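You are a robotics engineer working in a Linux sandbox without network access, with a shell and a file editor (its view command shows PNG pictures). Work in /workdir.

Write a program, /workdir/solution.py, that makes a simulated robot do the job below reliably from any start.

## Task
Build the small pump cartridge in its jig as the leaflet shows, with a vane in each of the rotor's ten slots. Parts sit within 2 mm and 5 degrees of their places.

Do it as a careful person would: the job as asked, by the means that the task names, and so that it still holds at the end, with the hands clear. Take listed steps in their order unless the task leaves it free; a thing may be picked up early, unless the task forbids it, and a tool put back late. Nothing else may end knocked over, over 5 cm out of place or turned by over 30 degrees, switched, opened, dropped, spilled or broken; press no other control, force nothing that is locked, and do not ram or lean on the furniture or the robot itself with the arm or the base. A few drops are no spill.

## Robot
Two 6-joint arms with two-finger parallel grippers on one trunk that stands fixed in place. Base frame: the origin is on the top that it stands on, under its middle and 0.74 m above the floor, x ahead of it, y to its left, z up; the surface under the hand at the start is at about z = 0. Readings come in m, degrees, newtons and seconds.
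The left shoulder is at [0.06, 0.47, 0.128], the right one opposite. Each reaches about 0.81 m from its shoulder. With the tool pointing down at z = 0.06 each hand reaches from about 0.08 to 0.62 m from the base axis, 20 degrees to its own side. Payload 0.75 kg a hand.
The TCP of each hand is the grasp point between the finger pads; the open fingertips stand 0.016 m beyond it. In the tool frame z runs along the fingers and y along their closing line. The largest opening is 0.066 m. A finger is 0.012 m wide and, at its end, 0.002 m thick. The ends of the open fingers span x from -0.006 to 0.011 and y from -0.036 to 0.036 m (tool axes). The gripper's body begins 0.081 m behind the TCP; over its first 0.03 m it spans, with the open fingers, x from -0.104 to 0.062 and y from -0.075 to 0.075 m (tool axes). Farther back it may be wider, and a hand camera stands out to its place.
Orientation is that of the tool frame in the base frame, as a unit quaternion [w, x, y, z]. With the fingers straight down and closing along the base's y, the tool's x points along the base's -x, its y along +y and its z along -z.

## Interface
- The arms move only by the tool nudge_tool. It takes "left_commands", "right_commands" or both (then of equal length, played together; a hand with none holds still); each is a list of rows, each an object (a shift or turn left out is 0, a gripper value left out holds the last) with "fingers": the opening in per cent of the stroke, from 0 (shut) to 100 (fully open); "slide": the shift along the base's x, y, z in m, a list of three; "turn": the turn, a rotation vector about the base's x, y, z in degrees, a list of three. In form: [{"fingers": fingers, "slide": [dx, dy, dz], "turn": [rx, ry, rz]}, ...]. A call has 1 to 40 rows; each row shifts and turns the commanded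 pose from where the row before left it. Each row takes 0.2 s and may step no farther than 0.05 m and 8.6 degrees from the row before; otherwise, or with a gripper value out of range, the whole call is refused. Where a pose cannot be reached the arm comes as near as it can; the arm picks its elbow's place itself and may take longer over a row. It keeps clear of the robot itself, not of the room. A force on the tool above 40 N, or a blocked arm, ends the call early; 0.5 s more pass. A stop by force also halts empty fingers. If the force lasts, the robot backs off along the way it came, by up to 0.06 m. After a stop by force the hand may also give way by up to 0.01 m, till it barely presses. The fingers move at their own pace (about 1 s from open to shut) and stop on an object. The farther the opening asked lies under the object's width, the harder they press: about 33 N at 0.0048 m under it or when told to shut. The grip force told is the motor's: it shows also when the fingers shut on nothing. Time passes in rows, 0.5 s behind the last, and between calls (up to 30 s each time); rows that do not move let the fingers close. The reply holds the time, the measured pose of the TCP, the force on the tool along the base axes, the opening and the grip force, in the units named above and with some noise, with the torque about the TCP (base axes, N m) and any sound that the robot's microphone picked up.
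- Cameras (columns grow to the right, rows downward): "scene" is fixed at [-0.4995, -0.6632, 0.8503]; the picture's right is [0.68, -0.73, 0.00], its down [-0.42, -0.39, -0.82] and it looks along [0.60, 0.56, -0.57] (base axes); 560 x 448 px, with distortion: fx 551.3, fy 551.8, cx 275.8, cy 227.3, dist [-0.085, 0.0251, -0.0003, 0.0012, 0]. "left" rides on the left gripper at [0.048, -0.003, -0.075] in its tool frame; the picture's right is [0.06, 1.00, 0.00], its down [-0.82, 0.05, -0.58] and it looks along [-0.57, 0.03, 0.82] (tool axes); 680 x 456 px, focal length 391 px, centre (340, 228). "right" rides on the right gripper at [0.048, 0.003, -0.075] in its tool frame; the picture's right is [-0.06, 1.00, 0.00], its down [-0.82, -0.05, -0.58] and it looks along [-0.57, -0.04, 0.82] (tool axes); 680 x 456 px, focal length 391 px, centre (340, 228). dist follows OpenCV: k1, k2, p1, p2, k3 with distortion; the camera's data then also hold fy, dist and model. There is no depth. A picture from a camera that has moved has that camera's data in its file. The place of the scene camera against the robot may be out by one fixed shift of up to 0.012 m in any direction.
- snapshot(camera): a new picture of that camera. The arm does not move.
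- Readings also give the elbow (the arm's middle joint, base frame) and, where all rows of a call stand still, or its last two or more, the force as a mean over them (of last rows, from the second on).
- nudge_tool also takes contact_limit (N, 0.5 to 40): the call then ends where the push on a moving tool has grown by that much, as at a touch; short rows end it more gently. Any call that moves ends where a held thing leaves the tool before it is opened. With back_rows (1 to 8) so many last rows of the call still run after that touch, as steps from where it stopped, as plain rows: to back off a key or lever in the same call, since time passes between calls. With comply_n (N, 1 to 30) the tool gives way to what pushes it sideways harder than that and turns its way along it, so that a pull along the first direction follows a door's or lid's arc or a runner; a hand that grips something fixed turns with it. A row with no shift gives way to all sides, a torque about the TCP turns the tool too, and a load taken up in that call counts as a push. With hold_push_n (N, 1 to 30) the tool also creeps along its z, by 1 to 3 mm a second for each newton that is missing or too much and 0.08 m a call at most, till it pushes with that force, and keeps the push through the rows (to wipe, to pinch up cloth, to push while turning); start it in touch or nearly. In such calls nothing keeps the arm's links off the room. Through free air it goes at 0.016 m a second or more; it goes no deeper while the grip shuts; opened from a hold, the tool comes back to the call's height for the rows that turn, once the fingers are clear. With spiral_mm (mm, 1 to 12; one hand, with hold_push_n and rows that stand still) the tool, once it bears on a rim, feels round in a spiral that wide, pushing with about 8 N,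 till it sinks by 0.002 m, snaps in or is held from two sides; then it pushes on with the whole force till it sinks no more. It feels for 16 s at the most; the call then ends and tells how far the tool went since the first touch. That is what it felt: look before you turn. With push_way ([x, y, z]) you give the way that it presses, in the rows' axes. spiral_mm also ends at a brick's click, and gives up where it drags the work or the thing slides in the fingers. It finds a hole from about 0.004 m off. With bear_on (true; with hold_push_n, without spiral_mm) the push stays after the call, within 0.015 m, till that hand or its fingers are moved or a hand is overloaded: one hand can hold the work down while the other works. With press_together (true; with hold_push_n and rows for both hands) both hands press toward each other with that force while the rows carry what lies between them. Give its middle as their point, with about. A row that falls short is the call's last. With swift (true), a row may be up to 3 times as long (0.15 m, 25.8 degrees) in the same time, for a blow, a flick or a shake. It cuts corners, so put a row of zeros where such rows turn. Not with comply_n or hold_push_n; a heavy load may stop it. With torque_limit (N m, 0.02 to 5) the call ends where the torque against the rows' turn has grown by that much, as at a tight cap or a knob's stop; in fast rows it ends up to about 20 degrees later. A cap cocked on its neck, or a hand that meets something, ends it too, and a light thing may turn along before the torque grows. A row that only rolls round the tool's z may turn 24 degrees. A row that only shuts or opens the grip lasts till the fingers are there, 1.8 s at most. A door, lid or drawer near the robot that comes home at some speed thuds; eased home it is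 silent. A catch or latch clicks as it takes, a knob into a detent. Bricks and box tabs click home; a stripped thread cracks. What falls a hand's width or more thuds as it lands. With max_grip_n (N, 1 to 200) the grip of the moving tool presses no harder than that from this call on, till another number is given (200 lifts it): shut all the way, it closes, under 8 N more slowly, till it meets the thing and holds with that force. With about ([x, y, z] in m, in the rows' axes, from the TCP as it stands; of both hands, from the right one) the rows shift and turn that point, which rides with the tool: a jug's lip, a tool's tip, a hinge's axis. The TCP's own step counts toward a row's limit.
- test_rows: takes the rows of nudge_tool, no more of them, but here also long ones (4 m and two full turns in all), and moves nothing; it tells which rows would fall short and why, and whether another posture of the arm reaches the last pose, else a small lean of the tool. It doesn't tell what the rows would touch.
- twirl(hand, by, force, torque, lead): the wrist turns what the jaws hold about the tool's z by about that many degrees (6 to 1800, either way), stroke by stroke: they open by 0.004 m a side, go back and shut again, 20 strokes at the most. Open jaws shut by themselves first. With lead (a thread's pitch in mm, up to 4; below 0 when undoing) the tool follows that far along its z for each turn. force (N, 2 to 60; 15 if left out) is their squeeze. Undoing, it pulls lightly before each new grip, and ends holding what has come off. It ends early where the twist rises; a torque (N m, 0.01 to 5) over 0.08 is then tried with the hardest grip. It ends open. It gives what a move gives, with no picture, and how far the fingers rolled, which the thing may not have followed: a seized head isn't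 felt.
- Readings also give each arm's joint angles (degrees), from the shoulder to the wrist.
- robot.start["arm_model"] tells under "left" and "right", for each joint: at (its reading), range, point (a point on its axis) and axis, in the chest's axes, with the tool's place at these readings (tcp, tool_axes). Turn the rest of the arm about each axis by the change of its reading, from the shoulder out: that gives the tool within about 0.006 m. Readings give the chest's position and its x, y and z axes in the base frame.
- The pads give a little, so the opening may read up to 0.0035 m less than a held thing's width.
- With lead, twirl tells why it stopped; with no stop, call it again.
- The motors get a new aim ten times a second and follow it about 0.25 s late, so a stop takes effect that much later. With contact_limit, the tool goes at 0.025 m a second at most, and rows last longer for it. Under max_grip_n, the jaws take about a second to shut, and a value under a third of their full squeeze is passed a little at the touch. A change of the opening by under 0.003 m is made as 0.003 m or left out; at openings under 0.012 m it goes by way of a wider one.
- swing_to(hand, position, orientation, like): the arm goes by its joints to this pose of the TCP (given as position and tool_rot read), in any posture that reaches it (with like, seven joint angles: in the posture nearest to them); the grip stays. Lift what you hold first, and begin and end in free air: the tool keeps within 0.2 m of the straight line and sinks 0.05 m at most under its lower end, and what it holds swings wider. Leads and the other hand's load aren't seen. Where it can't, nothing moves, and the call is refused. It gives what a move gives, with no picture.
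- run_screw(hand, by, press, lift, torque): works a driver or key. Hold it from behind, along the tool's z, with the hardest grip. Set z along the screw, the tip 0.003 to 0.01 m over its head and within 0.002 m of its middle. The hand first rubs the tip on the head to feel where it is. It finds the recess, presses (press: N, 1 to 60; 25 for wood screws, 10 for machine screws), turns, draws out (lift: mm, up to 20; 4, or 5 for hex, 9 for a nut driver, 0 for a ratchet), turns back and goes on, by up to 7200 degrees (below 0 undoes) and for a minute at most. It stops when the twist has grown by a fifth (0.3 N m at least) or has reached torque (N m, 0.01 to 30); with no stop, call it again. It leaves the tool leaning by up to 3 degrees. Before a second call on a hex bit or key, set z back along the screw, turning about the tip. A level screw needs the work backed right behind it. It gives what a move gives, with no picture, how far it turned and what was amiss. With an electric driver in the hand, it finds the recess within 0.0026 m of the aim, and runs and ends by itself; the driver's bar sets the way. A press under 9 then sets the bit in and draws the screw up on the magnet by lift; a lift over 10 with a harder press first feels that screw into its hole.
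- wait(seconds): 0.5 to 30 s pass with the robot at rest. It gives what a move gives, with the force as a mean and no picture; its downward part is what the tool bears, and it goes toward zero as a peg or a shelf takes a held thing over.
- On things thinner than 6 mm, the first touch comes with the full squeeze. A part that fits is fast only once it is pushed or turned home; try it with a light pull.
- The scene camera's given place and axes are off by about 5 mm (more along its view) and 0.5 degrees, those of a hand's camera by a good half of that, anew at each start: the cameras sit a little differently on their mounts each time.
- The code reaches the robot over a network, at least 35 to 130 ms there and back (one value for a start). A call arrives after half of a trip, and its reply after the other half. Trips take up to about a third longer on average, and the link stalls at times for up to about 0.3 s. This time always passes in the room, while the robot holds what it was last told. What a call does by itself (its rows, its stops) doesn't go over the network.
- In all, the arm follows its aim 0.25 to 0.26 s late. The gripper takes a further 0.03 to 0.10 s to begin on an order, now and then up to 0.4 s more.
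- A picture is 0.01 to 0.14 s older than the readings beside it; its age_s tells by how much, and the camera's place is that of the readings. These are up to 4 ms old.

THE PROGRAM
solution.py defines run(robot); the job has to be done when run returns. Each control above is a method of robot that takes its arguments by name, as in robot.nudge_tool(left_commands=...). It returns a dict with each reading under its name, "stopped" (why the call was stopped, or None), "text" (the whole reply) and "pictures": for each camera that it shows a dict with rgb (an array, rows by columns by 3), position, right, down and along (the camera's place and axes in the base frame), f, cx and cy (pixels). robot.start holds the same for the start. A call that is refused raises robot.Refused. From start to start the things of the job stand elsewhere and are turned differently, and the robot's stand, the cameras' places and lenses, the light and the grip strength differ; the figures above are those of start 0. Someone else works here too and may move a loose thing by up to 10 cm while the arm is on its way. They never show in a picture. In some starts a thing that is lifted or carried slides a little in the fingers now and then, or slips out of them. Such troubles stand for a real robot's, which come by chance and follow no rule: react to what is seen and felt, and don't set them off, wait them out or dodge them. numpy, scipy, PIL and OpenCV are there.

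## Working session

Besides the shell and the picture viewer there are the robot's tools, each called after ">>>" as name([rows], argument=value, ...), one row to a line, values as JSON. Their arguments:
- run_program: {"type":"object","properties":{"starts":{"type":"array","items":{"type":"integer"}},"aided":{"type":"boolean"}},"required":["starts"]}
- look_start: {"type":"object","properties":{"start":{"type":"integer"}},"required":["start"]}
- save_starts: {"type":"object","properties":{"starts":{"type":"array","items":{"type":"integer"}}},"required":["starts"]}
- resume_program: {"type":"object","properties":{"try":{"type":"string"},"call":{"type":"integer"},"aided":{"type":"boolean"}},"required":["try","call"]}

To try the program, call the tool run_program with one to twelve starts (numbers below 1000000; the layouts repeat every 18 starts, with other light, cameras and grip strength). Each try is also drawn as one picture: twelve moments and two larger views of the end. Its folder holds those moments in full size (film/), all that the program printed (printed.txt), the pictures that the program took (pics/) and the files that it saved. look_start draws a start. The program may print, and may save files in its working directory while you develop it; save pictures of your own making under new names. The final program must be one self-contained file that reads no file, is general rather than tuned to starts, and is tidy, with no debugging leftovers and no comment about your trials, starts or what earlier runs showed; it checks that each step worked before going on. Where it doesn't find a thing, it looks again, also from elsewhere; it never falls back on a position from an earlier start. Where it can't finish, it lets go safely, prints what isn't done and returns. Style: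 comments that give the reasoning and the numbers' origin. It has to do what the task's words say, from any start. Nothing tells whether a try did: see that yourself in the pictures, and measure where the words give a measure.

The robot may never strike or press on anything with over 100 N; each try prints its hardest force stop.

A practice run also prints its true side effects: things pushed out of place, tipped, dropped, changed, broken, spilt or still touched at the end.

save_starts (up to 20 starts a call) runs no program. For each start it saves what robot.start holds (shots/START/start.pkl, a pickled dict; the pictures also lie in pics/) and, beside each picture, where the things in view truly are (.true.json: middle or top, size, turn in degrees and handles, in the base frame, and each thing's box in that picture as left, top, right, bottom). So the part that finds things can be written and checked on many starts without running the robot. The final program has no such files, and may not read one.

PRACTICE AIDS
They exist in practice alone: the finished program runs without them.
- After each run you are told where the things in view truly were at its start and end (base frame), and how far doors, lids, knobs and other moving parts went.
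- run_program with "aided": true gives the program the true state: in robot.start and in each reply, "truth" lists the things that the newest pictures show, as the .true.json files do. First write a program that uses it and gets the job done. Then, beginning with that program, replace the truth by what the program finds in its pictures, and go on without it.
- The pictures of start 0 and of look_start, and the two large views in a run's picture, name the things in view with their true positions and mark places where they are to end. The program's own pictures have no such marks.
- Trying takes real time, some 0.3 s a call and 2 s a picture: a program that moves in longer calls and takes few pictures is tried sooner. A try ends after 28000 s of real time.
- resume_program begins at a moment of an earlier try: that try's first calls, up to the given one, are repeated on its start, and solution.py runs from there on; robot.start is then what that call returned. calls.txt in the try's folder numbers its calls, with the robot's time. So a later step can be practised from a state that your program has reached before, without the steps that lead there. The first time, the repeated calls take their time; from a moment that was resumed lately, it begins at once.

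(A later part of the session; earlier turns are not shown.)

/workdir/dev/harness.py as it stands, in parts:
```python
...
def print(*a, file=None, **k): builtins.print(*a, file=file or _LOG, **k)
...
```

```bash
cd /workdir && cat src/g_vanes.py src/h_strays.py src/i_run.py
```

```text
# ---------------------------------------------------------------- the vanes
# Every vane goes in at the same side of the ring, where the cam leaves the most room and the
# slot lies in the arm's own plane, so that the shoulder's and elbow's errors run along the slot.
# The vane then serves as a handle to turn the next slot there.

VANE_GRIP = 8.0                    # how far the pads reach down a vane
VANE_OPENING = 16.0
SLOT_AIM, SLOT_HOME = 27.8, 25.6   # radii of a vane's middle: halfway in its room, and at the slot's foot
SLOTS = np.arange(10) * SLOT_PITCH
# Its camera sees a held vane along the pads, and so cannot tell whether it has turned between them.
# Where it does not go in, its end is taken to lie off by these amounts in turn; a slot has 4 mm to spare.
GUESSES = (0, 0, -2.5, 2.5, 0, -5.5, 5.5, -2.5, 2.5, -8.5, 8.5)
LEANS = (-22, -15, -28, -34, -41, -47, -8, 0)   # leaning back, the camera sees under the fingers and the arm reaches farther
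FAR = 300.0                        # a cost from which on a vane counts as out of reach
Station = namedtuple("Station", "arm bearing way")


def vane_grasp(lean):
    return grasp_at(UP * BODY, VANE_GRIP, 0, lean)


def in_slot(frame, slot, radius, height):
    """A vane's pose at a slot's bearing. Its x points inward, so the camera stays outside."""
    return frame @ level(polar(radius, slot, height), slot + 180)


def as_gripped(arm, grasp, seen):
    """A vane's pose in the tool frame. The pads set its plane; only its place and turn in that
    plane are as they were seen."""
    offset = twist_to(np.eye(4), grasp @ inv(arm.pose) @ seen)
    return inv(grasp) @ nudged(np.eye(4), offset * [1, 0, 1, 0, 1, 0])


def feed(arm, shape, held, mouth, see, deepest=BODY):
    """Lowers a held vane into an opening until the fingertips are 5 mm above it; let go, it slides
    the rest. mouth() is the pose in which it meets the opening, and see(view, others) renews that.
    The push is too light to turn it between the pads, so it has gone in if the hand gets down.
    Returns its pose in the tool frame and how deep it is."""
    for guess in GUESSES:
        hover = raised(mouth(), 10) @ inv(held)
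        if norm(twist_to(arm.pose, hover)) > 20:
            arm.travel(raised(hover, 12))
        arm.come_down(hover, 2.0, tries=2)
        view = arm.look()
        vane = view.fit(shape, view.tool @ held, [0.03, 0.4, 0.03, 0.7, 0.05, 0.5])
        print('held', guess, twist_to(np.eye(4), inv(view.tool @ held) @ vane.pose))  #D
        seen = inv(view.tool) @ vane.pose if vane.score > FAIR else held
        if see(view, [(shape, view.tool @ seen)]):
            seen = seen @ pose([guess, 0, 0])
            goal = mouth() @ inv(seen)
            depth = min(deepest, apply(goal, gripper_hull(0))[:, 2].min() - mouth()[2, 3] - 5)
            touch_down(arm, goal)
            if sink(arm, goal[2, 3] - depth, PUSH, goal[2, 3] - PUSH) < 4:
                return seen, depth
        arm.lift(14 + (mouth() - arm.pose @ held)[2, 3])
    raise Trouble("it does not go in")


def slot_is_filled(view, rotor, slot):
    """An empty slot has under 0.7 of the brightness of the rotor's top beside it, a vane's end
    over 1.0. None if the view does not show the slot."""
    inside = apply(rotor, [polar(radius, slot, BODY) for radius in np.arange(25, 29.1, 0.5)])
    beside = apply(rotor, [polar(radius, slot + off, BODY) for radius in (24, 26, 28) for off in (-14, 14)])
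    if not view.unhidden(np.vstack([inside, beside]), [(PLATE, rotor @ pose(-UP * PLATE_TOP))]).all():
        return None
    inside, beside = (np.median(view.colours(view.project(points)[None]).mean(2)) for points in (inside, beside))
    print('   slot', slot, round(inside), round(beside))  #D
    return inside > 0.8 * beside


class VaneFitter(Builder):
    """Also brings the vanes from their block into the rotor's slots."""

    def __init__(self, robot):
        super().__init__(robot)
        self.stock = set(range(len(POCKETS)))   # the pockets that hold a vane
        self.empty = list(SLOTS)                # bearings of the empty slots, on the rotor

    @property
    def rotor(self):
        return self.places["jig"] @ self.built["rotor"][1]

    def in_pocket(self, number, side=0):
        return self.places["block"] @ level(POCKETS[number], side)

    # ------------------------------------------------------------ taking stock

    def see_rotor(self, view, others=()):
        """Renews the jig's place, the rotor's turn on the shaft and its place within its bore's play."""
        if not self.see_jig(view, others):
            return False
        jig = self.places["jig"]
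        sighting = view.find(ROTOR, jig @ level(UP * PLATE_TOP, yaw_of(self.built["rotor"][1])), 2,
                             [0.5, 0.5, 0.5, 0.4, 0.4, 10], others=[(self.stack(["rotor"]), jig), *others])
        if sighting.score > FAIR:
            self.built["rotor"] = ROTOR, inv(jig) @ sighting.pose
        return sighting.score > FAIR

    def see_block(self, view, others=()):
        """Renews the block's place, if the view shows it about where it was."""
        others = [(VANE, self.in_pocket(number)) for number in self.stock] + list(others)
        sighting = view.find(BLOCK, upright(self.places["block"]), 15, LEVEL, 4, others)
        if sighting.score > GOOD:
            self.places["block"] = sighting.pose
        return sighting.score > GOOD

    def count_slots(self, arm):
        """Looks from above which of the ten slots are empty."""
        votes = {slot: [] for slot in SLOTS}
        for view in self.views_of(arm, apply(self.places["jig"], UP * STACK_TOP), (150, 160, 170, 180)):
            if self.see_rotor(view):
                for slot in SLOTS:
                    votes[slot] += [vote for vote in [slot_is_filled(view, self.rotor, slot)] if vote is not None]
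            if all(abs(2 * sum(vote) - len(vote)) >= 2 for vote in votes.values()):
                break
        if not all(votes.values()):
            raise Trouble("the rotor's slots cannot be made out")
        self.empty = [slot for slot in SLOTS if np.mean(votes[slot]) <= 0.5]

    def count_pockets(self, arm):
        """Finds the block and looks which pockets hold a vane: its outline scores over 0.35 at a
        full one and under 0.25 at an empty one."""
        self.locate(arm, BLOCK)
        unknown = set(range(len(POCKETS)))
        for view in self.views_of(arm, apply(self.places["block"], UP * BLOCK_TOP), (200, 220, 200)):
            if self.see_block(view):
                for number in sorted(unknown):
                    vane = view.fit(VANE, self.in_pocket(number), [0.5, 0.5, 0.3, 0.5, 0.5, 2],
                                    [(BLOCK, self.places["block"])], (3, 2, 2))
                    if vane.seen >= 60:
                        unknown.remove(number)
                        self.stock = self.stock | {number} if vane.score > 0.3 else self.stock - {number}
            if not unknown:
                break
        print('STOCK', sorted(self.stock), 'unknown', unknown)  #D

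    # ------------------------------------------------------------ planning

    def pocket_cost(self, arm, number, lean):
        """How awkward it is to take a vane, and the side from which it is best done."""
        goals = {side: self.in_pocket(number, side) @ vane_grasp(lean) for side in (0, 180)}
        return min((self.cost(arm, goal, VANE_OPENING, ["block"]) + arm.strain(raised(goal, 50)), side)
                   for side, goal in goals.items())

    def slot_cost(self, arm, slot, turn, lean):
        jig = self.places["jig"]
        entry = in_slot(jig, slot, SLOT_AIM, STACK_TOP + 20) @ vane_grasp(lean)
        end = in_slot(jig, slot + turn, SLOT_HOME, STACK_TOP - 10) @ vane_grasp(lean)
        cost = sum(self.cost(arm, T, VANE_OPENING, ["jig"]) for T in (entry, end))
        if cost == np.inf or abs(arm.chain.solve(entry) - arm.chain.solve(end)).max() > 180:
            return np.inf
        askew = wrap(yaw_of(jig) + slot - bearing(arm.chain.shoulder - jig[:3, 3]), 180)
        return cost + 0.3 * abs(askew) + 0.3 * abs(wrap(slot - 90, 180)) + 0.3 * abs(lean - LEANS[0])

    def choose_station(self):
        """The arm, the bearing and the way of turning that suit the remaining vanes best."""
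        options = []
        for arm in self.arms:
            pockets = np.array([[self.pocket_cost(arm, number, lean)[0] for lean in LEANS]
                                for number in self.stock or range(len(POCKETS))])
            if np.isfinite(pockets).any():
                for slot in [side + off for side in (-90, 90) for off in range(-30, 31, 10)]:
                    for way in (-1, 1):
                        slots = [self.slot_cost(arm, slot, way * SLOT_PITCH, lean) for lean in LEANS]
                        options.append((np.minimum((pockets + slots).min(1), FAR).mean(), Station(arm, slot, way)))
        cost, station = min(options, key=lambda option: option[0], default=(FAR, None))
        if cost >= FAR:
            raise Trouble("no arm reaches both the vanes and the jig")
        print('STATION', cost, station.arm.side, station.bearing, station.way)  #D
        return station

    def next_slot(self, station):
        """The empty slot nearest to the station: its bearing on the rotor and in the jig."""
        turn = yaw_of(self.built["rotor"][1])
        return min(((slot, station.bearing + wrap(slot + turn - station.bearing)) for slot in self.empty),
                   key=lambda pair: abs(pair[1] - station.bearing))

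    def choose_vane(self, station):
        """The cost, pocket, side and lean for the vane that is easiest to bring to the next slot."""
        arm, slot = station.arm, self.next_slot(station)[1]
        turn = station.bearing + station.way * SLOT_PITCH - slot
        slots = {lean: self.slot_cost(arm, slot, turn, lean) for lean in LEANS}
        return min((cost + slots[lean], number, side, lean) for number in self.stock for lean in LEANS
                   for cost, side in [self.pocket_cost(arm, number, lean)])

    # ------------------------------------------------------------ one vane

    def take_vane(self, arm, number, side, lean):
        """Grips the vane in a pocket and returns its pose in the tool frame."""
        print('VANE', number, 'side', side, 'lean', lean)  #D
        grasp = vane_grasp(lean)
        arm.travel(self.in_pocket(number, side) @ pose([-20, 0, 35]) @ grasp, opening=VANE_OPENING)
        view = arm.look()
        if not self.see_block(view):
            raise Trouble("the block is no longer where it was")
        self.stock.remove(number)
        vane = view.fit(VANE, self.in_pocket(number, side), [1, 1, 0.3, 0.5, 0.5, 2], [(BLOCK, self.places["block"])])
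        if vane.score < FAIR:
            raise Trouble("its pocket is empty")
        reach_for(arm, vane.pose @ grasp, UP * (VANE_GRIP + 5), 0.8)
        arm.take_hold(VANE_THICKNESS)
        return as_gripped(arm, grasp, vane.pose)

    def turn_rotor(self, arm, held, slot, depth, turn):
        """Leads the vane round, and inward to its slot's foot so that it stays off the cam."""
        poses = [in_slot(self.rotor, slot + t * turn, SLOT_AIM + t * (SLOT_HOME - SLOT_AIM), BODY - depth) @ inv(held)
                 for t in np.linspace(0, 1, 13)]
        twists = [twist_to(a, b) for a, b in zip(poses, poses[1:])]
        arm.play([arm.slack(twists[0])] + twists)
        print('turned', twist_to(np.eye(4), inv(poses[-1] @ held) @ arm.pose @ held), arm.force)  #D
        # Friction keeps the arm about 2 mm short of its command.
        home = in_slot(self.rotor, slot + turn, SLOT_HOME - 2, BODY - depth)
        arm.creep(twist_to(arm.pose, home @ inv(held)) * [1, 1, 0, 0, 0, 1], step=1.5)
        print('turned', twist_to(np.eye(4), inv(poses[-1] @ held) @ arm.pose @ held), arm.force)  #D
        self.built["rotor"] = ROTOR, self.built["rotor"][1] @ level((0, 0, 0), turn)

    def fit_vane(self, station, number, side, lean):
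        """Brings the vane from a pocket into the next slot and turns the rotor on with it."""
        arm = station.arm
        held = self.take_vane(arm, number, side, lean)
        source = arm.pose
        try:
            arm.lift(35)
            held, depth = feed(arm, VANE, held, lambda: in_slot(self.rotor, self.next_slot(station)[0], SLOT_AIM, BODY),
                               self.see_rotor)
        except Trouble:
            if arm.holding:
                self.put_back(arm, source)
            raise
        slot, there = self.next_slot(station)
        self.turn_rotor(arm, held, slot, depth, station.bearing + station.way * SLOT_PITCH - there)
        arm.let_go(30)
        view = arm.look()
        if self.see_rotor(view) and slot_is_filled(view, self.rotor, slot):
            self.empty.remove(slot)
        else:
            self.count_slots(arm)


# ---------------------------------------------------------------- a vane that has fallen
# It lies flat and can only be taken by its edges. Taken near one end with the hand leaning far
# back, it hangs upright once the hand has tipped forward by a right angle; it is then stood in a
# pocket. Where there is no room for leaning, it is first taken from above and laid somewhere clear.

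EDGE_OPENING = 20.0
FLAT_LEANS = (-52, -45, -38)       # any flatter, and the camera would touch the bench
ON_END = pose([BODY / 2, 0, VANE_THICKNESS / 2], rot([0, -90, 0]))   # EDGEWISE's frame in that of LYING
ROOMY = 40.0                       # up to this cost, the gripper passes everything by 5 mm or more
ON_ITS_BED = [10, 10, 2, 1, 2, 10]
CLEARINGS = [level((x, y, 0), yaw) for x in range(140, 341, 50) for y in range(-300, 301, 50) for yaw in range(0, 360, 45)]


def edge_grasp(lean, along=-10.0):
    """Has the pads' lowest corner that far along a lying vane, on what it lies on."""
    axes = pointing_down(0, lean)
    return pose([along, 0, 0] - axes @ (FINGERTIP + [5, 0, 0]), axes)


def both_ends(lying):
    return lying, lying @ level((0, 0, 0), 180)


class Assembler(VaneFitter):
    """Also picks up fallen vanes, and sees to it that every slot ends up filled."""

    def bodies(self):
        jig = self.places["jig"]
        return [(self.stack(), jig), (FOOT, jig), (BLOCK, self.places["block"]),
                *((VANE, self.in_pocket(number)) for number in self.stock)]

    def find_stray(self, points):
        """The pose of a vane that lies flat near one of the points, or None. So small an outline
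        also fits on other things, so it has to show again in a close view from elsewhere."""
        for point in points:
            arm = min(self.arms, key=lambda arm: norm((point - arm.chain.shoulder)[:2]) - 150 * (arm is self.active))
            self.ready(arm)
            for view in self.views_of(arm, point, (220, 250)):
                jig, block, others = self.places["jig"], self.places["block"], self.bodies()
                beds = [(raised(jig, STACK_TOP), 44), (raised(jig, JIG_TOP), 70), (raised(block, BLOCK_TOP), 75),
                        (level((*point[:2], jig[2, 3]), 0), 170)]
                sightings = [view.fit(LYING, guess, ON_ITS_BED, others) for bed, radius in beds
                             for _, guess in view.search(LYING, upright(bed), radius, np.arange(0, 180, 6), 4, 1.0)]
                sightings = [s for s in sightings if s.score > FAIR and s.seen > 60 and has_room(LYING, s.pose, others)]
                for sighting in sorted(sightings, key=lambda s: -s.score)[:2]:
                    print('STRAY?', P(sighting.pose), sighting.score)  #D
                    close = self.look_at(arm, sighting.pose[:3, 3], 160, [view])
                    if close is not None:
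                        sighting = close.find(LYING, upright(sighting.pose), 8, ON_ITS_BED, 8, others)
                        if sighting.score > GOOD and sighting.seen > 60:
                            return upright(sighting.pose)
        return None

    def pick_up(self, arm, lying, grasp):
        """Takes a lying vane with the fingertips resting lightly beside it. Returns its pose in the tool frame."""
        others = self.bodies()
        self.ready(arm)
        arm.travel(lying @ pose([-15, 0, 40]) @ grasp, opening=EDGE_OPENING)
        sighting = arm.look().find(LYING, lying, 30, ON_ITS_BED, 8, others, count=3)
        if sighting.score < FAIR:
            raise Trouble("it is no longer where it was")
        lying = upright(sighting.pose)
        arm.come_down(raised(lying @ grasp, 12), 1.5)
        touch_down(arm, lying @ grasp)
        arm.take_hold(VANE_WIDTH)
        print('picked', twist_to(lying @ grasp, arm.pose), arm.opening, arm.force)  #D
        # The fingertips rest on what it lies on, which tells its height better than the picture.
        held = as_gripped(arm, grasp, raised(lying, (arm.pose - lying @ grasp)[2, 3]))
        arm.lift(45)
        return held

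    def free_pocket(self, arm, lean):
        """The cost, number and side of the pocket that best takes a vane picked up with that lean."""
        grasp = inv(ON_END) @ edge_grasp(lean)
        return min((self.cost(arm, self.in_pocket(number, side) @ grasp, EDGE_OPENING, ["block"])
                    + arm.strain(at_height(self.in_pocket(number, side) @ grasp, TRAVEL_HEIGHT))
                    + self.pocket_cost(arm, number, LEANS[3])[0], number, side)
                   for number in set(range(len(POCKETS))) - self.stock for side in (-90, 90))

    def move_clear(self, lying, stander, lean):
        """Lays a vane where the arm that is to stand it up has room to lean."""
        def crowding(goal):
            tips = apply(goal, [[x, y, z] for x in (-3, 3, 10) for y in (-14, -10, 10, 14) for z in (8, 13)])
            return sum(shape.solid(apply(inv(T), tips)).sum() for shape, T in self.bodies())
        grasps = [(arm, end, edge_grasp(steep, along)) for arm in self.arms for end in both_ends(lying)
                  for steep in (0, -20) for along in (-5, -14, 4)]
        arm, lying, grasp = min(grasps, key=lambda g: self.cost(g[0], g[1] @ g[2], EDGE_OPENING, ["jig", "block"])
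                                + 20 * crowding(g[1] @ g[2]))
        spots = [(cost + self.cost(arm, end @ grasp, EDGE_OPENING) + 0.02 * norm((end - lying)[:3, 3]), end)
                 for spot in CLEARINGS for cost in [self.cost(stander, spot @ edge_grasp(lean), STROKE)] if cost < ROOMY / 2
                 for end in both_ends(spot)]
        cost, spot = min(spots, key=lambda pair: pair[0], default=(np.inf, None))
        if cost > ROOMY:
            raise Trouble("there is no clear place for it within reach")
        print('CLEAR', arm.side, P(spot), cost)  #D
        self.pick_up(arm, lying, grasp)
        self.put_back(arm, raised(spot, arm.jig[2, 3] - 2) @ grasp)
        arm.let_go(40)
        return spot[:3, 3]

    def rescue(self, arm, lying):
        """Brings a lying vane back into the block."""
        pockets = {lean: self.free_pocket(arm, lean) for lean in FLAT_LEANS}
        for _ in range(2):
            cost, lean, end = min(((self.cost(arm, end @ edge_grasp(lean), EDGE_OPENING), lean, end)
                                   for lean in FLAT_LEANS for end in both_ends(lying)),
                                  key=lambda option: option[0] + pockets[option[1]][0])
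            print('RESCUE', P(end), cost, lean, pockets)  #D
            if cost < ROOMY:
                break
            lying = self.find_stray([self.move_clear(lying, arm, min(pockets, key=pockets.get))])
            if lying is None:
                raise Trouble("it does not lie where it was laid")
        _, number, side = pockets[lean]
        held = self.pick_up(arm, end, edge_grasp(lean)) @ ON_END
        feed(arm, EDGEWISE, held, lambda: raised(self.in_pocket(number, side), BLOCK_TOP - POCKETS[number][2]),
             self.see_block, deepest=10)
        arm.let_go(30)
        self.stock.add(number)

    def fill_slots(self, mishaps):
        """Takes stock, picks up what lies near the mishaps' places, and fits the vanes at hand."""
        arm = self.choose_station().arm
        self.ready(arm)
        self.count_pockets(arm)
        self.count_slots(arm)
        if self.empty and not self.stock:
            mishaps = mishaps + [np.array([x, y, 0.0]) for spots in SURVEY.values() for x, y in spots]
        if len(self.stock) < len(POCKETS):
            lying = self.find_stray(mishaps)
            if lying is not None:
                self.rescue(arm, lying)
                self.count_slots(arm)
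        station = self.choose_station()
        self.ready(station.arm)
        while self.empty and self.stock:
            cost, *choice = self.choose_vane(station)
            if cost >= FAR:
                raise Trouble("the next one has to be taken in another way")
            self.fit_vane(station, *choice)
        self.count_slots(station.arm)
        print('EMPTY', self.empty)  #D
        if self.empty:
            raise Trouble(f"{len(self.empty)} of the slots are still empty")

    def fit_vanes(self):
        mishaps = []
        for _ in range(12):
            try:
                return self.fill_slots(mishaps)
            except Trouble as trouble:
                print(f"The vanes: {trouble}.")
            mishaps = [self.active.pose[:3, 3] * [1, 1, 0]]
            self.active.let_go(40)
        raise Trouble(f"{len(self.empty)} of the slots could not be filled")


# ---------------------------------------------------------------- the job

def run(robot):
    """The leaflet's steps in their order; its first, the plate, is in the jig already."""
    cell = Assembler(robot)
    steps = [("finding the parts", lambda: cell.survey([JIG, ROTOR, RING, COVER, BLOCK])),
             ("the rotor", lambda: cell.build_in("rotor")),
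             ("the cam ring", lambda: cell.build_in("ring")),
             ("the vanes", cell.fit_vanes),
             ("the cover", lambda: cell.build_in("cover")),
             ("setting the plate square", cell.square_up)]
    try:
        while steps:
            steps[0][1]()
            del steps[0]
        print("The pump cartridge is built.")
    except Trouble as trouble:
        print(f"Not done: {', '.join(name for name, _ in steps)}, as {trouble}.")
    for arm in cell.arms:
        try:
            cell.park(arm)
        except Trouble as trouble:
            print(f"Not done: drawing the {arm.side} hand back, as {trouble}.")
```

```bash
cd /workdir && cat dev/build.sh dev/x7.py dev/x9.py dev/sum.sh dev/ed.py; ls dev; ls
```

```text
#!/bin/sh
# build.sh            -> final program;  build.sh dev [extra.py] -> with the harness
cd /workdir
if [ "$1" = dev ]; then shift; cat src/*.py dev/harness.py "$@" > solution.py; else cat src/*.py | grep -v '#D$' > solution.py; fi
python3 -c "compile(open('solution.py').read(),'s','exec')"

_bi,_fv,_sv=Assembler.build_in,Assembler.fit_vanes,Assembler.survey
def _build_in(self,name):
    DEV['b']=self;_bi(self,name)
    if name=='ring': self.active.play([]);save_state(self,'ringed')
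    if name=='cover': self.active.play([]);save_state(self,'covered')
def _fit_vanes(self): _fv(self);self.active.play([]);save_state(self,'vaned')
def _survey(self,shapes):
    DEV['b']=self;DEV['verbose']=0;_sv(self,shapes);DEV['verbose']=1;print({k:P(v) for k,v in self.places.items() if 'base' not in k})
Assembler.build_in,Assembler.fit_vanes,Assembler.survey=_build_in,_fit_vanes,_survey
_run=run
def run(robot):
    try: _run(robot);print('DONE time',DEV['b'].active.reply['time_s'],time.process_time())
    except Exception: print(traceback.format_exc())

def run(robot):
    b=Assembler(robot)
    try:
        DEV['verbose']=0
        b.survey([JIG,ROTOR,RING,COVER,BLOCK]);print({k:P(v) for k,v in b.places.items()})
        DEV['verbose']=1
        for name in PARTS:
            DROP.update(rate=1/12,left=1,tag=name)
            try: b.build_in(name)
            except Trouble as e: print('The end:',e);break
        print('DONE time',b.active.reply['time_s'],time.process_time())
    except Exception:
        print(traceback.format_exc())
#!/bin/sh
for d in /workdir/runs/$1_start*; do echo "== $(basename $d) $(grep -c '!!' $d/log.txt) stops, $(grep -c '^VANE' $d/log.txt) picks, $(grep -c '  entry' $d/log.txt) entries"; grep -h 'left the tool\|^DROP\|^TRUTH\|EMPTY\|^Not done\|^SQUARE\|^RESCUE\|^CLEAR\|^The \|^A vane\|DONE\|Trouble\|Slip\|Error\|Stopped\|STATION' $d/log.txt | grep -v 'raise ' | cut -c1-150 | uniq -c | cut -c6-; done
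def sub(f,a,b,cnt=1):
    f='/workdir/src/'+f;s=open(f).read(); assert s.count(a)>=1,(f,a); open(f,'w').write(s.replace(a,b,cnt))
def between(f,a,b,new):
    f='/workdir/src/'+f;s=open(f).read(); i=s.index(a); j=s.index(b,i) if b else len(s); open(f,'w').write(s[:i]+new+s[j:])
base.py
build.sh
cover.pkl
crop.py
e1.py
e2.py
e3.py
e4.py
e5.py
e6.py
e7.py
ed.py
finger.pkl
g1.py
g2.py
g3.py
g4.py
g5.py
g6.py
geo.py
harness.py
i1.py
i2.py
i3.py
i4.py
id.pkl
layouts.py
lib.py
mont.py
plate.pkl
plot.py
ring.pkl
rotor.pkl
s1.py
s2.py
s3.py
show.py
stat.py
sum.sh
t1.py
t10.py
t11.py
t2.py
t3.py
t4.py
t5.py
t6.py
t7.py
t8.py
t9.py
u1.py
u2.py
u3.py
u4.py
vs.py
x1.py
x10.py
x2.py
x3.py
x4.py
x5.py
x6.py
x7.py
x8.py
x9.py
dev
old
pics
runs
shots
solution.py
src
start0
```

```bash
cd /workdir && cat dev/harness.py dev/x10.py; cat dev/t5.py
```

```text
# ---- DEV HARNESS (not in the final program)
import pickle, time, traceback
np.set_printoptions(linewidth=200, suppress=True, precision=2)
import builtins
_LOG = open('log.txt', 'a', buffering=1)
def print(*a, file=None, **k): builtins.print(*a, file=file or _LOG, **k)
DEV = dict(n=0, calls=0, verbose=1)
_look = Arm.look
def _dev_look(self):
    v = _look(self); DEV['n'] += 1; v.n = DEV['n']; v.side = self.side
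    pickle.dump(dict(jpg=cv2.imencode('.png', v.rgb.astype(np.uint8))[1], f=v.focal, tool=v.tool, mount=self.mount, opening=self.opening, side=self.side,
                     reading=self.reading, angles=self.angles, t=self.reply['time_s']), open('v%03d.pkl' % v.n, 'wb'))
    return v
Arm.look = _dev_look
FITS = []
def P(T): return '(%.1f %.1f %.1f y%.1f t%.1f)' % (*T[:3, 3], yaw_of(T), tilt_of(T))
def PT(T): return '(%.1f %.1f %.1f)' % tuple(T[:3, 3])
_depth = [0]
def _wrap(name):
    orig = getattr(View, name)
    def f(self, shape, *a, **k):
        _depth[0] += 1
        try: s = orig(self, shape, *a, **k)
        finally: _depth[0] -= 1
        if not _depth[0]:
            n = getattr(self, 'n', 0); others = k.get('others', a[2] if name == 'fit' and len(a) > 2 else a[4] if name == 'find' and len(a) > 4 else ()); FITS.append((n, shape.name, s.pose, s.score, self.outline(shape, s.pose, others)[1].astype(np.float32)))
            pickle.dump(FITS, open('fits.pkl', 'wb'))
            if DEV['verbose']: print(' v%d %s %s %s sc %.2f n%d' % (n, name, shape.name, P(s.pose), s.score, s.seen))
        return s
    setattr(View, name, f)
_wrap('fit'); _wrap('find')
_note = Arm.note
MOVES = []
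def _dev_note(self, reply):
    _note(self, reply); DEV['calls'] += 1
    with open('moves.txt', 'a') as f:
        print('%d t%.1f %s %s F%s w%.1f g%.0f %s' % (DEV['calls'], reply['time_s'], self.side[0], PT(self.pose), np.round(self.force), self.opening, reply[self.side + '_grip_force'], DEV.pop('sent', '')), file=f)
    extra = {k: v for k, v in reply.items() if 'sound' in k or 'heard' in k}
    if self.stopped or extra: print(' !! t%.1f' % reply['time_s'], self.side, self.stopped, extra, PT(self.pose))
Arm.note = _dev_note
_play = Arm.play
def _dev_play(self, twists, opening=None, rest=1):
    options=''
    DEV['sent'] = 'sent %d %s %s %s' % (len(twists), np.round(np.sum(twists, 0), 1) if len(twists) else '', '' if opening is None else 'op%.1f' % opening, options or '')
    return _play(self, twists, opening, rest)
Arm.play = _dev_play
def save_state(b, name):
    d = dict(places=b.places, built={k: v[1] for k, v in b.built.items()}, stock=b.stock, empty=b.empty, active=b.active.side,
             arms=[dict(offsets=a.offsets, mount=a.mount, lead=a.lead, jig=a.jig, mount_known=a.mount_known) for a in b.arms])
    pickle.dump(d, open(name + '.pkl', 'wb')); print('STATE', name, 'time', b.active.reply['time_s'])
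def load_state(b, path):
    d = pickle.load(open(path, 'rb')); S = {s.name: s for s in (ROTOR, FILLED_RING, COVER)}
    b.places, b.stock, b.empty = d["places"], d["stock"], d["empty"]; b.built = {k: (S[k], v) for k, v in d['built'].items()}
    for a, s in zip(b.arms, d['arms']):
        a.__dict__.update(s)
        if a.side == d['active']: b.active = a
def fix_start(robot, s):
    st = pickle.load(open('/workdir/shots/%d/start.pkl' % s, 'rb'))
    for k in st: robot.start.setdefault(k, st[k])
    robot.start['pictures'] = st['pictures']
# ---- injected drops
import random
DROP = dict(rate=None, left=0, rng=random.Random(), tag='')
_play2 = Arm.play
def truth(robot, word):
    for cam in ('scene',):
        for t in robot.snapshot(camera=cam).get('truth', []):
            if word in t['name'] and (word != 'vane' or t['name'] == 'small vane' and (t['tilt'] > 8 or not 0.019 < t['centre'][2] < 0.023 and abs(t['centre'][2] - .049) > .002)):
                print('TRUTH', t['name'], np.array(t['centre']) * 1000, 'yaw', t['yaw'], 'tilt', t['tilt'])
def _drop_play(self, twists, opening=None, rest=1):
    if self.holding and opening is None and DROP['left'] > 0 and len(twists):
        t = DROP['rng'].expovariate(DROP['rate']) / 0.2
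        if t < len(twists) + 5:
            n = min(int(t), len(twists)); DROP['left'] -= 1; w = self.opening
            _play2(self, list(twists[:n]), None, 0) if n else None
            print('DROP', DROP['tag'], PT(self.pose), 'jig', PT(self.jig))
            _play2(self, [], max(w + 4, 12.5), 3); p = self.reading
            if w > 11: _play2(self, [np.r_[0, 0, 6, 0, 0, 0]] * 3, None, 1)
            truth(self.robot, DROP['tag'])
            raise Slip('it slipped out of the fingers')
    return _play2(self, twists, opening, rest)
Arm.play = _drop_play

def run(robot):
    b=Assembler(robot);a=b.arms[1];b.use(a)
    for p,d,yaw in (((610,-70,195),170,10),((600,-70,180),130,20),((590,-70,180),115,25)):
        for lean in (-30,-40,-50,-60,-70):
            T=a.aimed_at(np.array(p,float),d,yaw,lean)
            if a.strain(T)<1e9: break
        else: print('none');continue
        a.go(T,opening=66);a.look()
    a.go(pose([300,-100,200],pointing_down(0)))
    for yaw in (19,64,109,154,-26):
        for lean in (-20,-30,-10):
            T=a.aimed_at(np.array([193,-118,30.]),135,yaw,lean)
            if a.strain(T)<1e9 and T[2,3]>60: a.travel(T);a.look();break
from t3 import *
for s in range(18):
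    b=bench(s,Assembler);t=time.time()
    for k in('rotor','ring'): del b.places[k]
    b.active=b.arms[1]
    try:
        st=b.choose_station();slots={l:b.slot_cost(st.arm,st.bearing,st.way*36,l) for l in LEANS}
        print(s,PT(b.places['jig']) if 0 else b.places['jig'][:2,3],b.places['block'][:2,3],[('%d:%.0f'%min(((l,b.pocket_cost(st.arm,n,l)[0]+slots[l]) for l in LEANS),key=lambda p:p[1])) for n in range(10)],'%.1fs'%(time.time()-t))
    except Trouble as e: print(s,e)
```

View /workdir/start0/pics/000_scene.png

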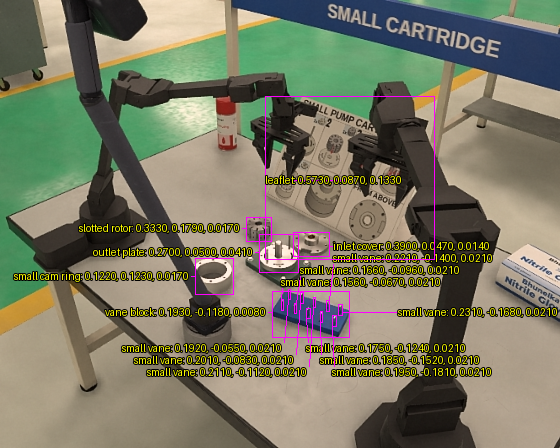

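```bash
cd /workdir && for r in 029_start57 025_start42 024_start35; do echo "=== $r"; awk '/PLAN cover/{c++} c==1' runs/$r/log.txt | grep -v '^ v' | cut -c1-170 | head -42; done
```

```text
=== 029_start57
PLAN cover 5.325835350117421 left 0 lean 0.0
at grasp [-0.31  1.15 -0.81  0.22  0.13 -0.27]
held [-0.37  0.13 -1.04 -0.39 -0.09 -0.25]
held [ 0.48  0.66  0.95  0.46 -0.18  0.07]
  entry [-0.32  0.46  4.37 -0.19 -0.08  0.6 ]
  feel [0. 0.] [-0.8  -2.   -0.37 -0.58 -0.42 -0.01] [-0.4  1.5 13.1]
  feel [0. 0.] [-1.19 -2.76 -4.2  -1.49 -0.55 -0.58] [ 0.9 -4.5 10. ]
  sink 7.8 7.8 (219.7 145.4 104.8) [ 0.9 -4.5 10. ]
  sink 7.6 0.0 (219.6 145.6 104.5) [-2.   1.8 19.6]
  sink 5.5 -6.4 (219.6 145.6 102.5) [-5.8  9.9 25.9]
  sink 3.6 -8.5 (219.6 145.7 100.6) [-6.8 10.2 32. ]
  sink 3.5 -10.4 (219.6 145.8 100.5) [-5.4  8.9 37.8]
SEATED cover (-1.0 -1.0 71.0 y-3.4 t5.7) 0.7096097260592001
  sink 10.7 10.7 (219.9 160.0 118.8) [-3.3  6.6 -1.7]
  sink 8.7 0.0 (221.4 156.9 116.9) [-1.1  2.8 15.7]
  sink 8.9 -5.3 (221.3 156.2 117.0) [-4.5  6.3 25.9]
SEATED cover (-2.5 -1.8 70.7 y-3.4 t5.2) 0.7218579747484908
  sink 12.9 12.9 (225.0 162.1 121.0) [ 3.7 -7.1  2.2]
  sink 8.6 0.0 (225.0 162.2 116.7) [ 2.   0.3 12.9]
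  sink 8.5 -5.4 (225.0 162.3 116.7) [-0.7  4.6 22.9]
SEATED cover (-1.8 0.3 70.9 y-3.9 t5.6) 0.6056887871024093
askew (224.4 148.5 72.6 y-3.9 t5.7) 0.7171719572948115 309
=== 025_start42
PLAN cover 41.04390544223277 left 180 lean 0.0
at grasp [ 0.86 -0.72 -0.31  0.    0.26 -0.46]
held [-1.08 -0.92 -0.2  -0.45  0.51  0.18]
held [-0.04  0.05 -0.02  0.18 -0.04 -0.  ]
DROP cover (273.5 47.5 109.6) jig (275.1 49.7 1.5)
TRUTH inlet cover [269.  52.  86.] yaw -89.0 tilt 7
The cover: it slipped out of the fingers.
SEATED cover (-1.2 1.2 71.5 y2.1 t6.3) 0.7029685403513646
askew (273.7 50.4 72.7 y0.9 t6.6) 0.7100184288574326 300
=== 024_start35
PLAN cover 14.375598812399783 left 180 lean 0.0
at grasp [ 0.53  0.8   0.45  0.07 -0.11 -0.14]
The cover: the fingers shut to 0.0 mm instead of 36.6 mm.
```

```bash
cd /workdir && python3 - <<'E'
import glob,re,collections
res=collections.defaultdict(list)
for d in sorted(glob.glob('runs/02[3-9]_start*')):
    try: L=open(d+'/log.txt').read().split('\n')
    except: continue
    cur=None
    for i,l in enumerate(L):
        if l.startswith('PLAN'): cur=l.split()[1]
        if l.startswith('VANE'): cur='vane'
        if l.startswith('  sink') and not L[i+1].startswith('  sink'):
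            res[cur].append((float(l.split()[1]),d[5:],L[i+1][:8]))
import numpy as np
for k,v in res.items():
    a=np.array([x[0] for x in v]);print(k,len(a),np.histogram(a,[-9,-1,0,1,1.5,2,2.5,3,3.5,4,5,7,10,99])[0])
    print([x for x in v if x[0]>(1.8 if k=='vane' else 3.4)][:40])
E
```

```text
rotor 31 [ 0  0  4 18  5  1  0  0  1  0  0  0  2]
[(19.8, '024_start4', ' v22 fit'), (21.3, '025_start43', 'DROP rot'), (3.7, '029_start65', ' v20 fin')]
ring 44 [ 2 11 16  0  0  1  1  1  0  0  0  1 11]
[(14.7, '024_start10', ' v35 fit'), (21.8, '024_start10', ' v37 fit'), (8.3, '024_start16', ' v33 fit'), (17.4, '024_start28', ' v39 fit'), (11.4, '024_start35', ' v26 fit'), (11.1, '024_start4', ' v35 fit'), (11.0, '025_start36', ' v29 fit'), (20.9, '025_start43', 'DROP rin'), (12.8, '025_start46', ' v50 fit'), (37.7, '025_start47', ' v24 fin'), (35.6, '025_start47', ' v25 fin'), (11.0, '025_start47', ' !! t268')]
vane 221 [  6  92 100   7   2   0   0   1   1   0   0   0  12]
[(19.9, '024_start15', ' v49 fit'), (18.6, '024_start16', ' v41 fit'), (17.9, '024_start16', ' v75 fit'), (16.7, '024_start23', ' v31 fit'), (3.7, '024_start23', 'turned ['), (17.2, '024_start24', ' v58 fit'), (18.8, '024_start24', ' v62 fit'), (18.1, '024_start32', ' v52 fit'), (11.1, '029_start40', 'The vane'), (3.4, '029_start40', 'turned ['), (13.2, '029_start55', ' v71 fit'), (18.0, '029_start60', ' v66 fit'), (17.8, '029_start63', ' v62 fit'), (17.4, '029_start64', ' v52 fit')]
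cover 40 [0 2 9 7 1 4 1 0 2 0 1 8 5]
[(3.9, '024_start16', ' v196 fi'), (11.1, '024_start35', ' v77 fin'), (13.2, '024_start35', ' v78 fin'), (15.0, '024_start35', ' v79 fin'), (15.8, '024_start35', ' v80 fin'), (14.8, '024_start35', ' v114 fi'), (9.0, '024_start35', ' v115 fi'), (9.0, '024_start35', ' v116 fi'), (9.5, '024_start35', ' v117 fi'), (9.4, '024_start35', ' v151 fi'), (6.2, '025_start36', ' v40 fit'), (7.0, '025_start46', ' v61 fit'), (7.0, '025_start46', ' v63 fit'), (3.5, '029_start57', ' v63 fin'), (8.9, '029_start57', ' v64 fin'), (8.5, '029_start57', ' v65 fin')]
```

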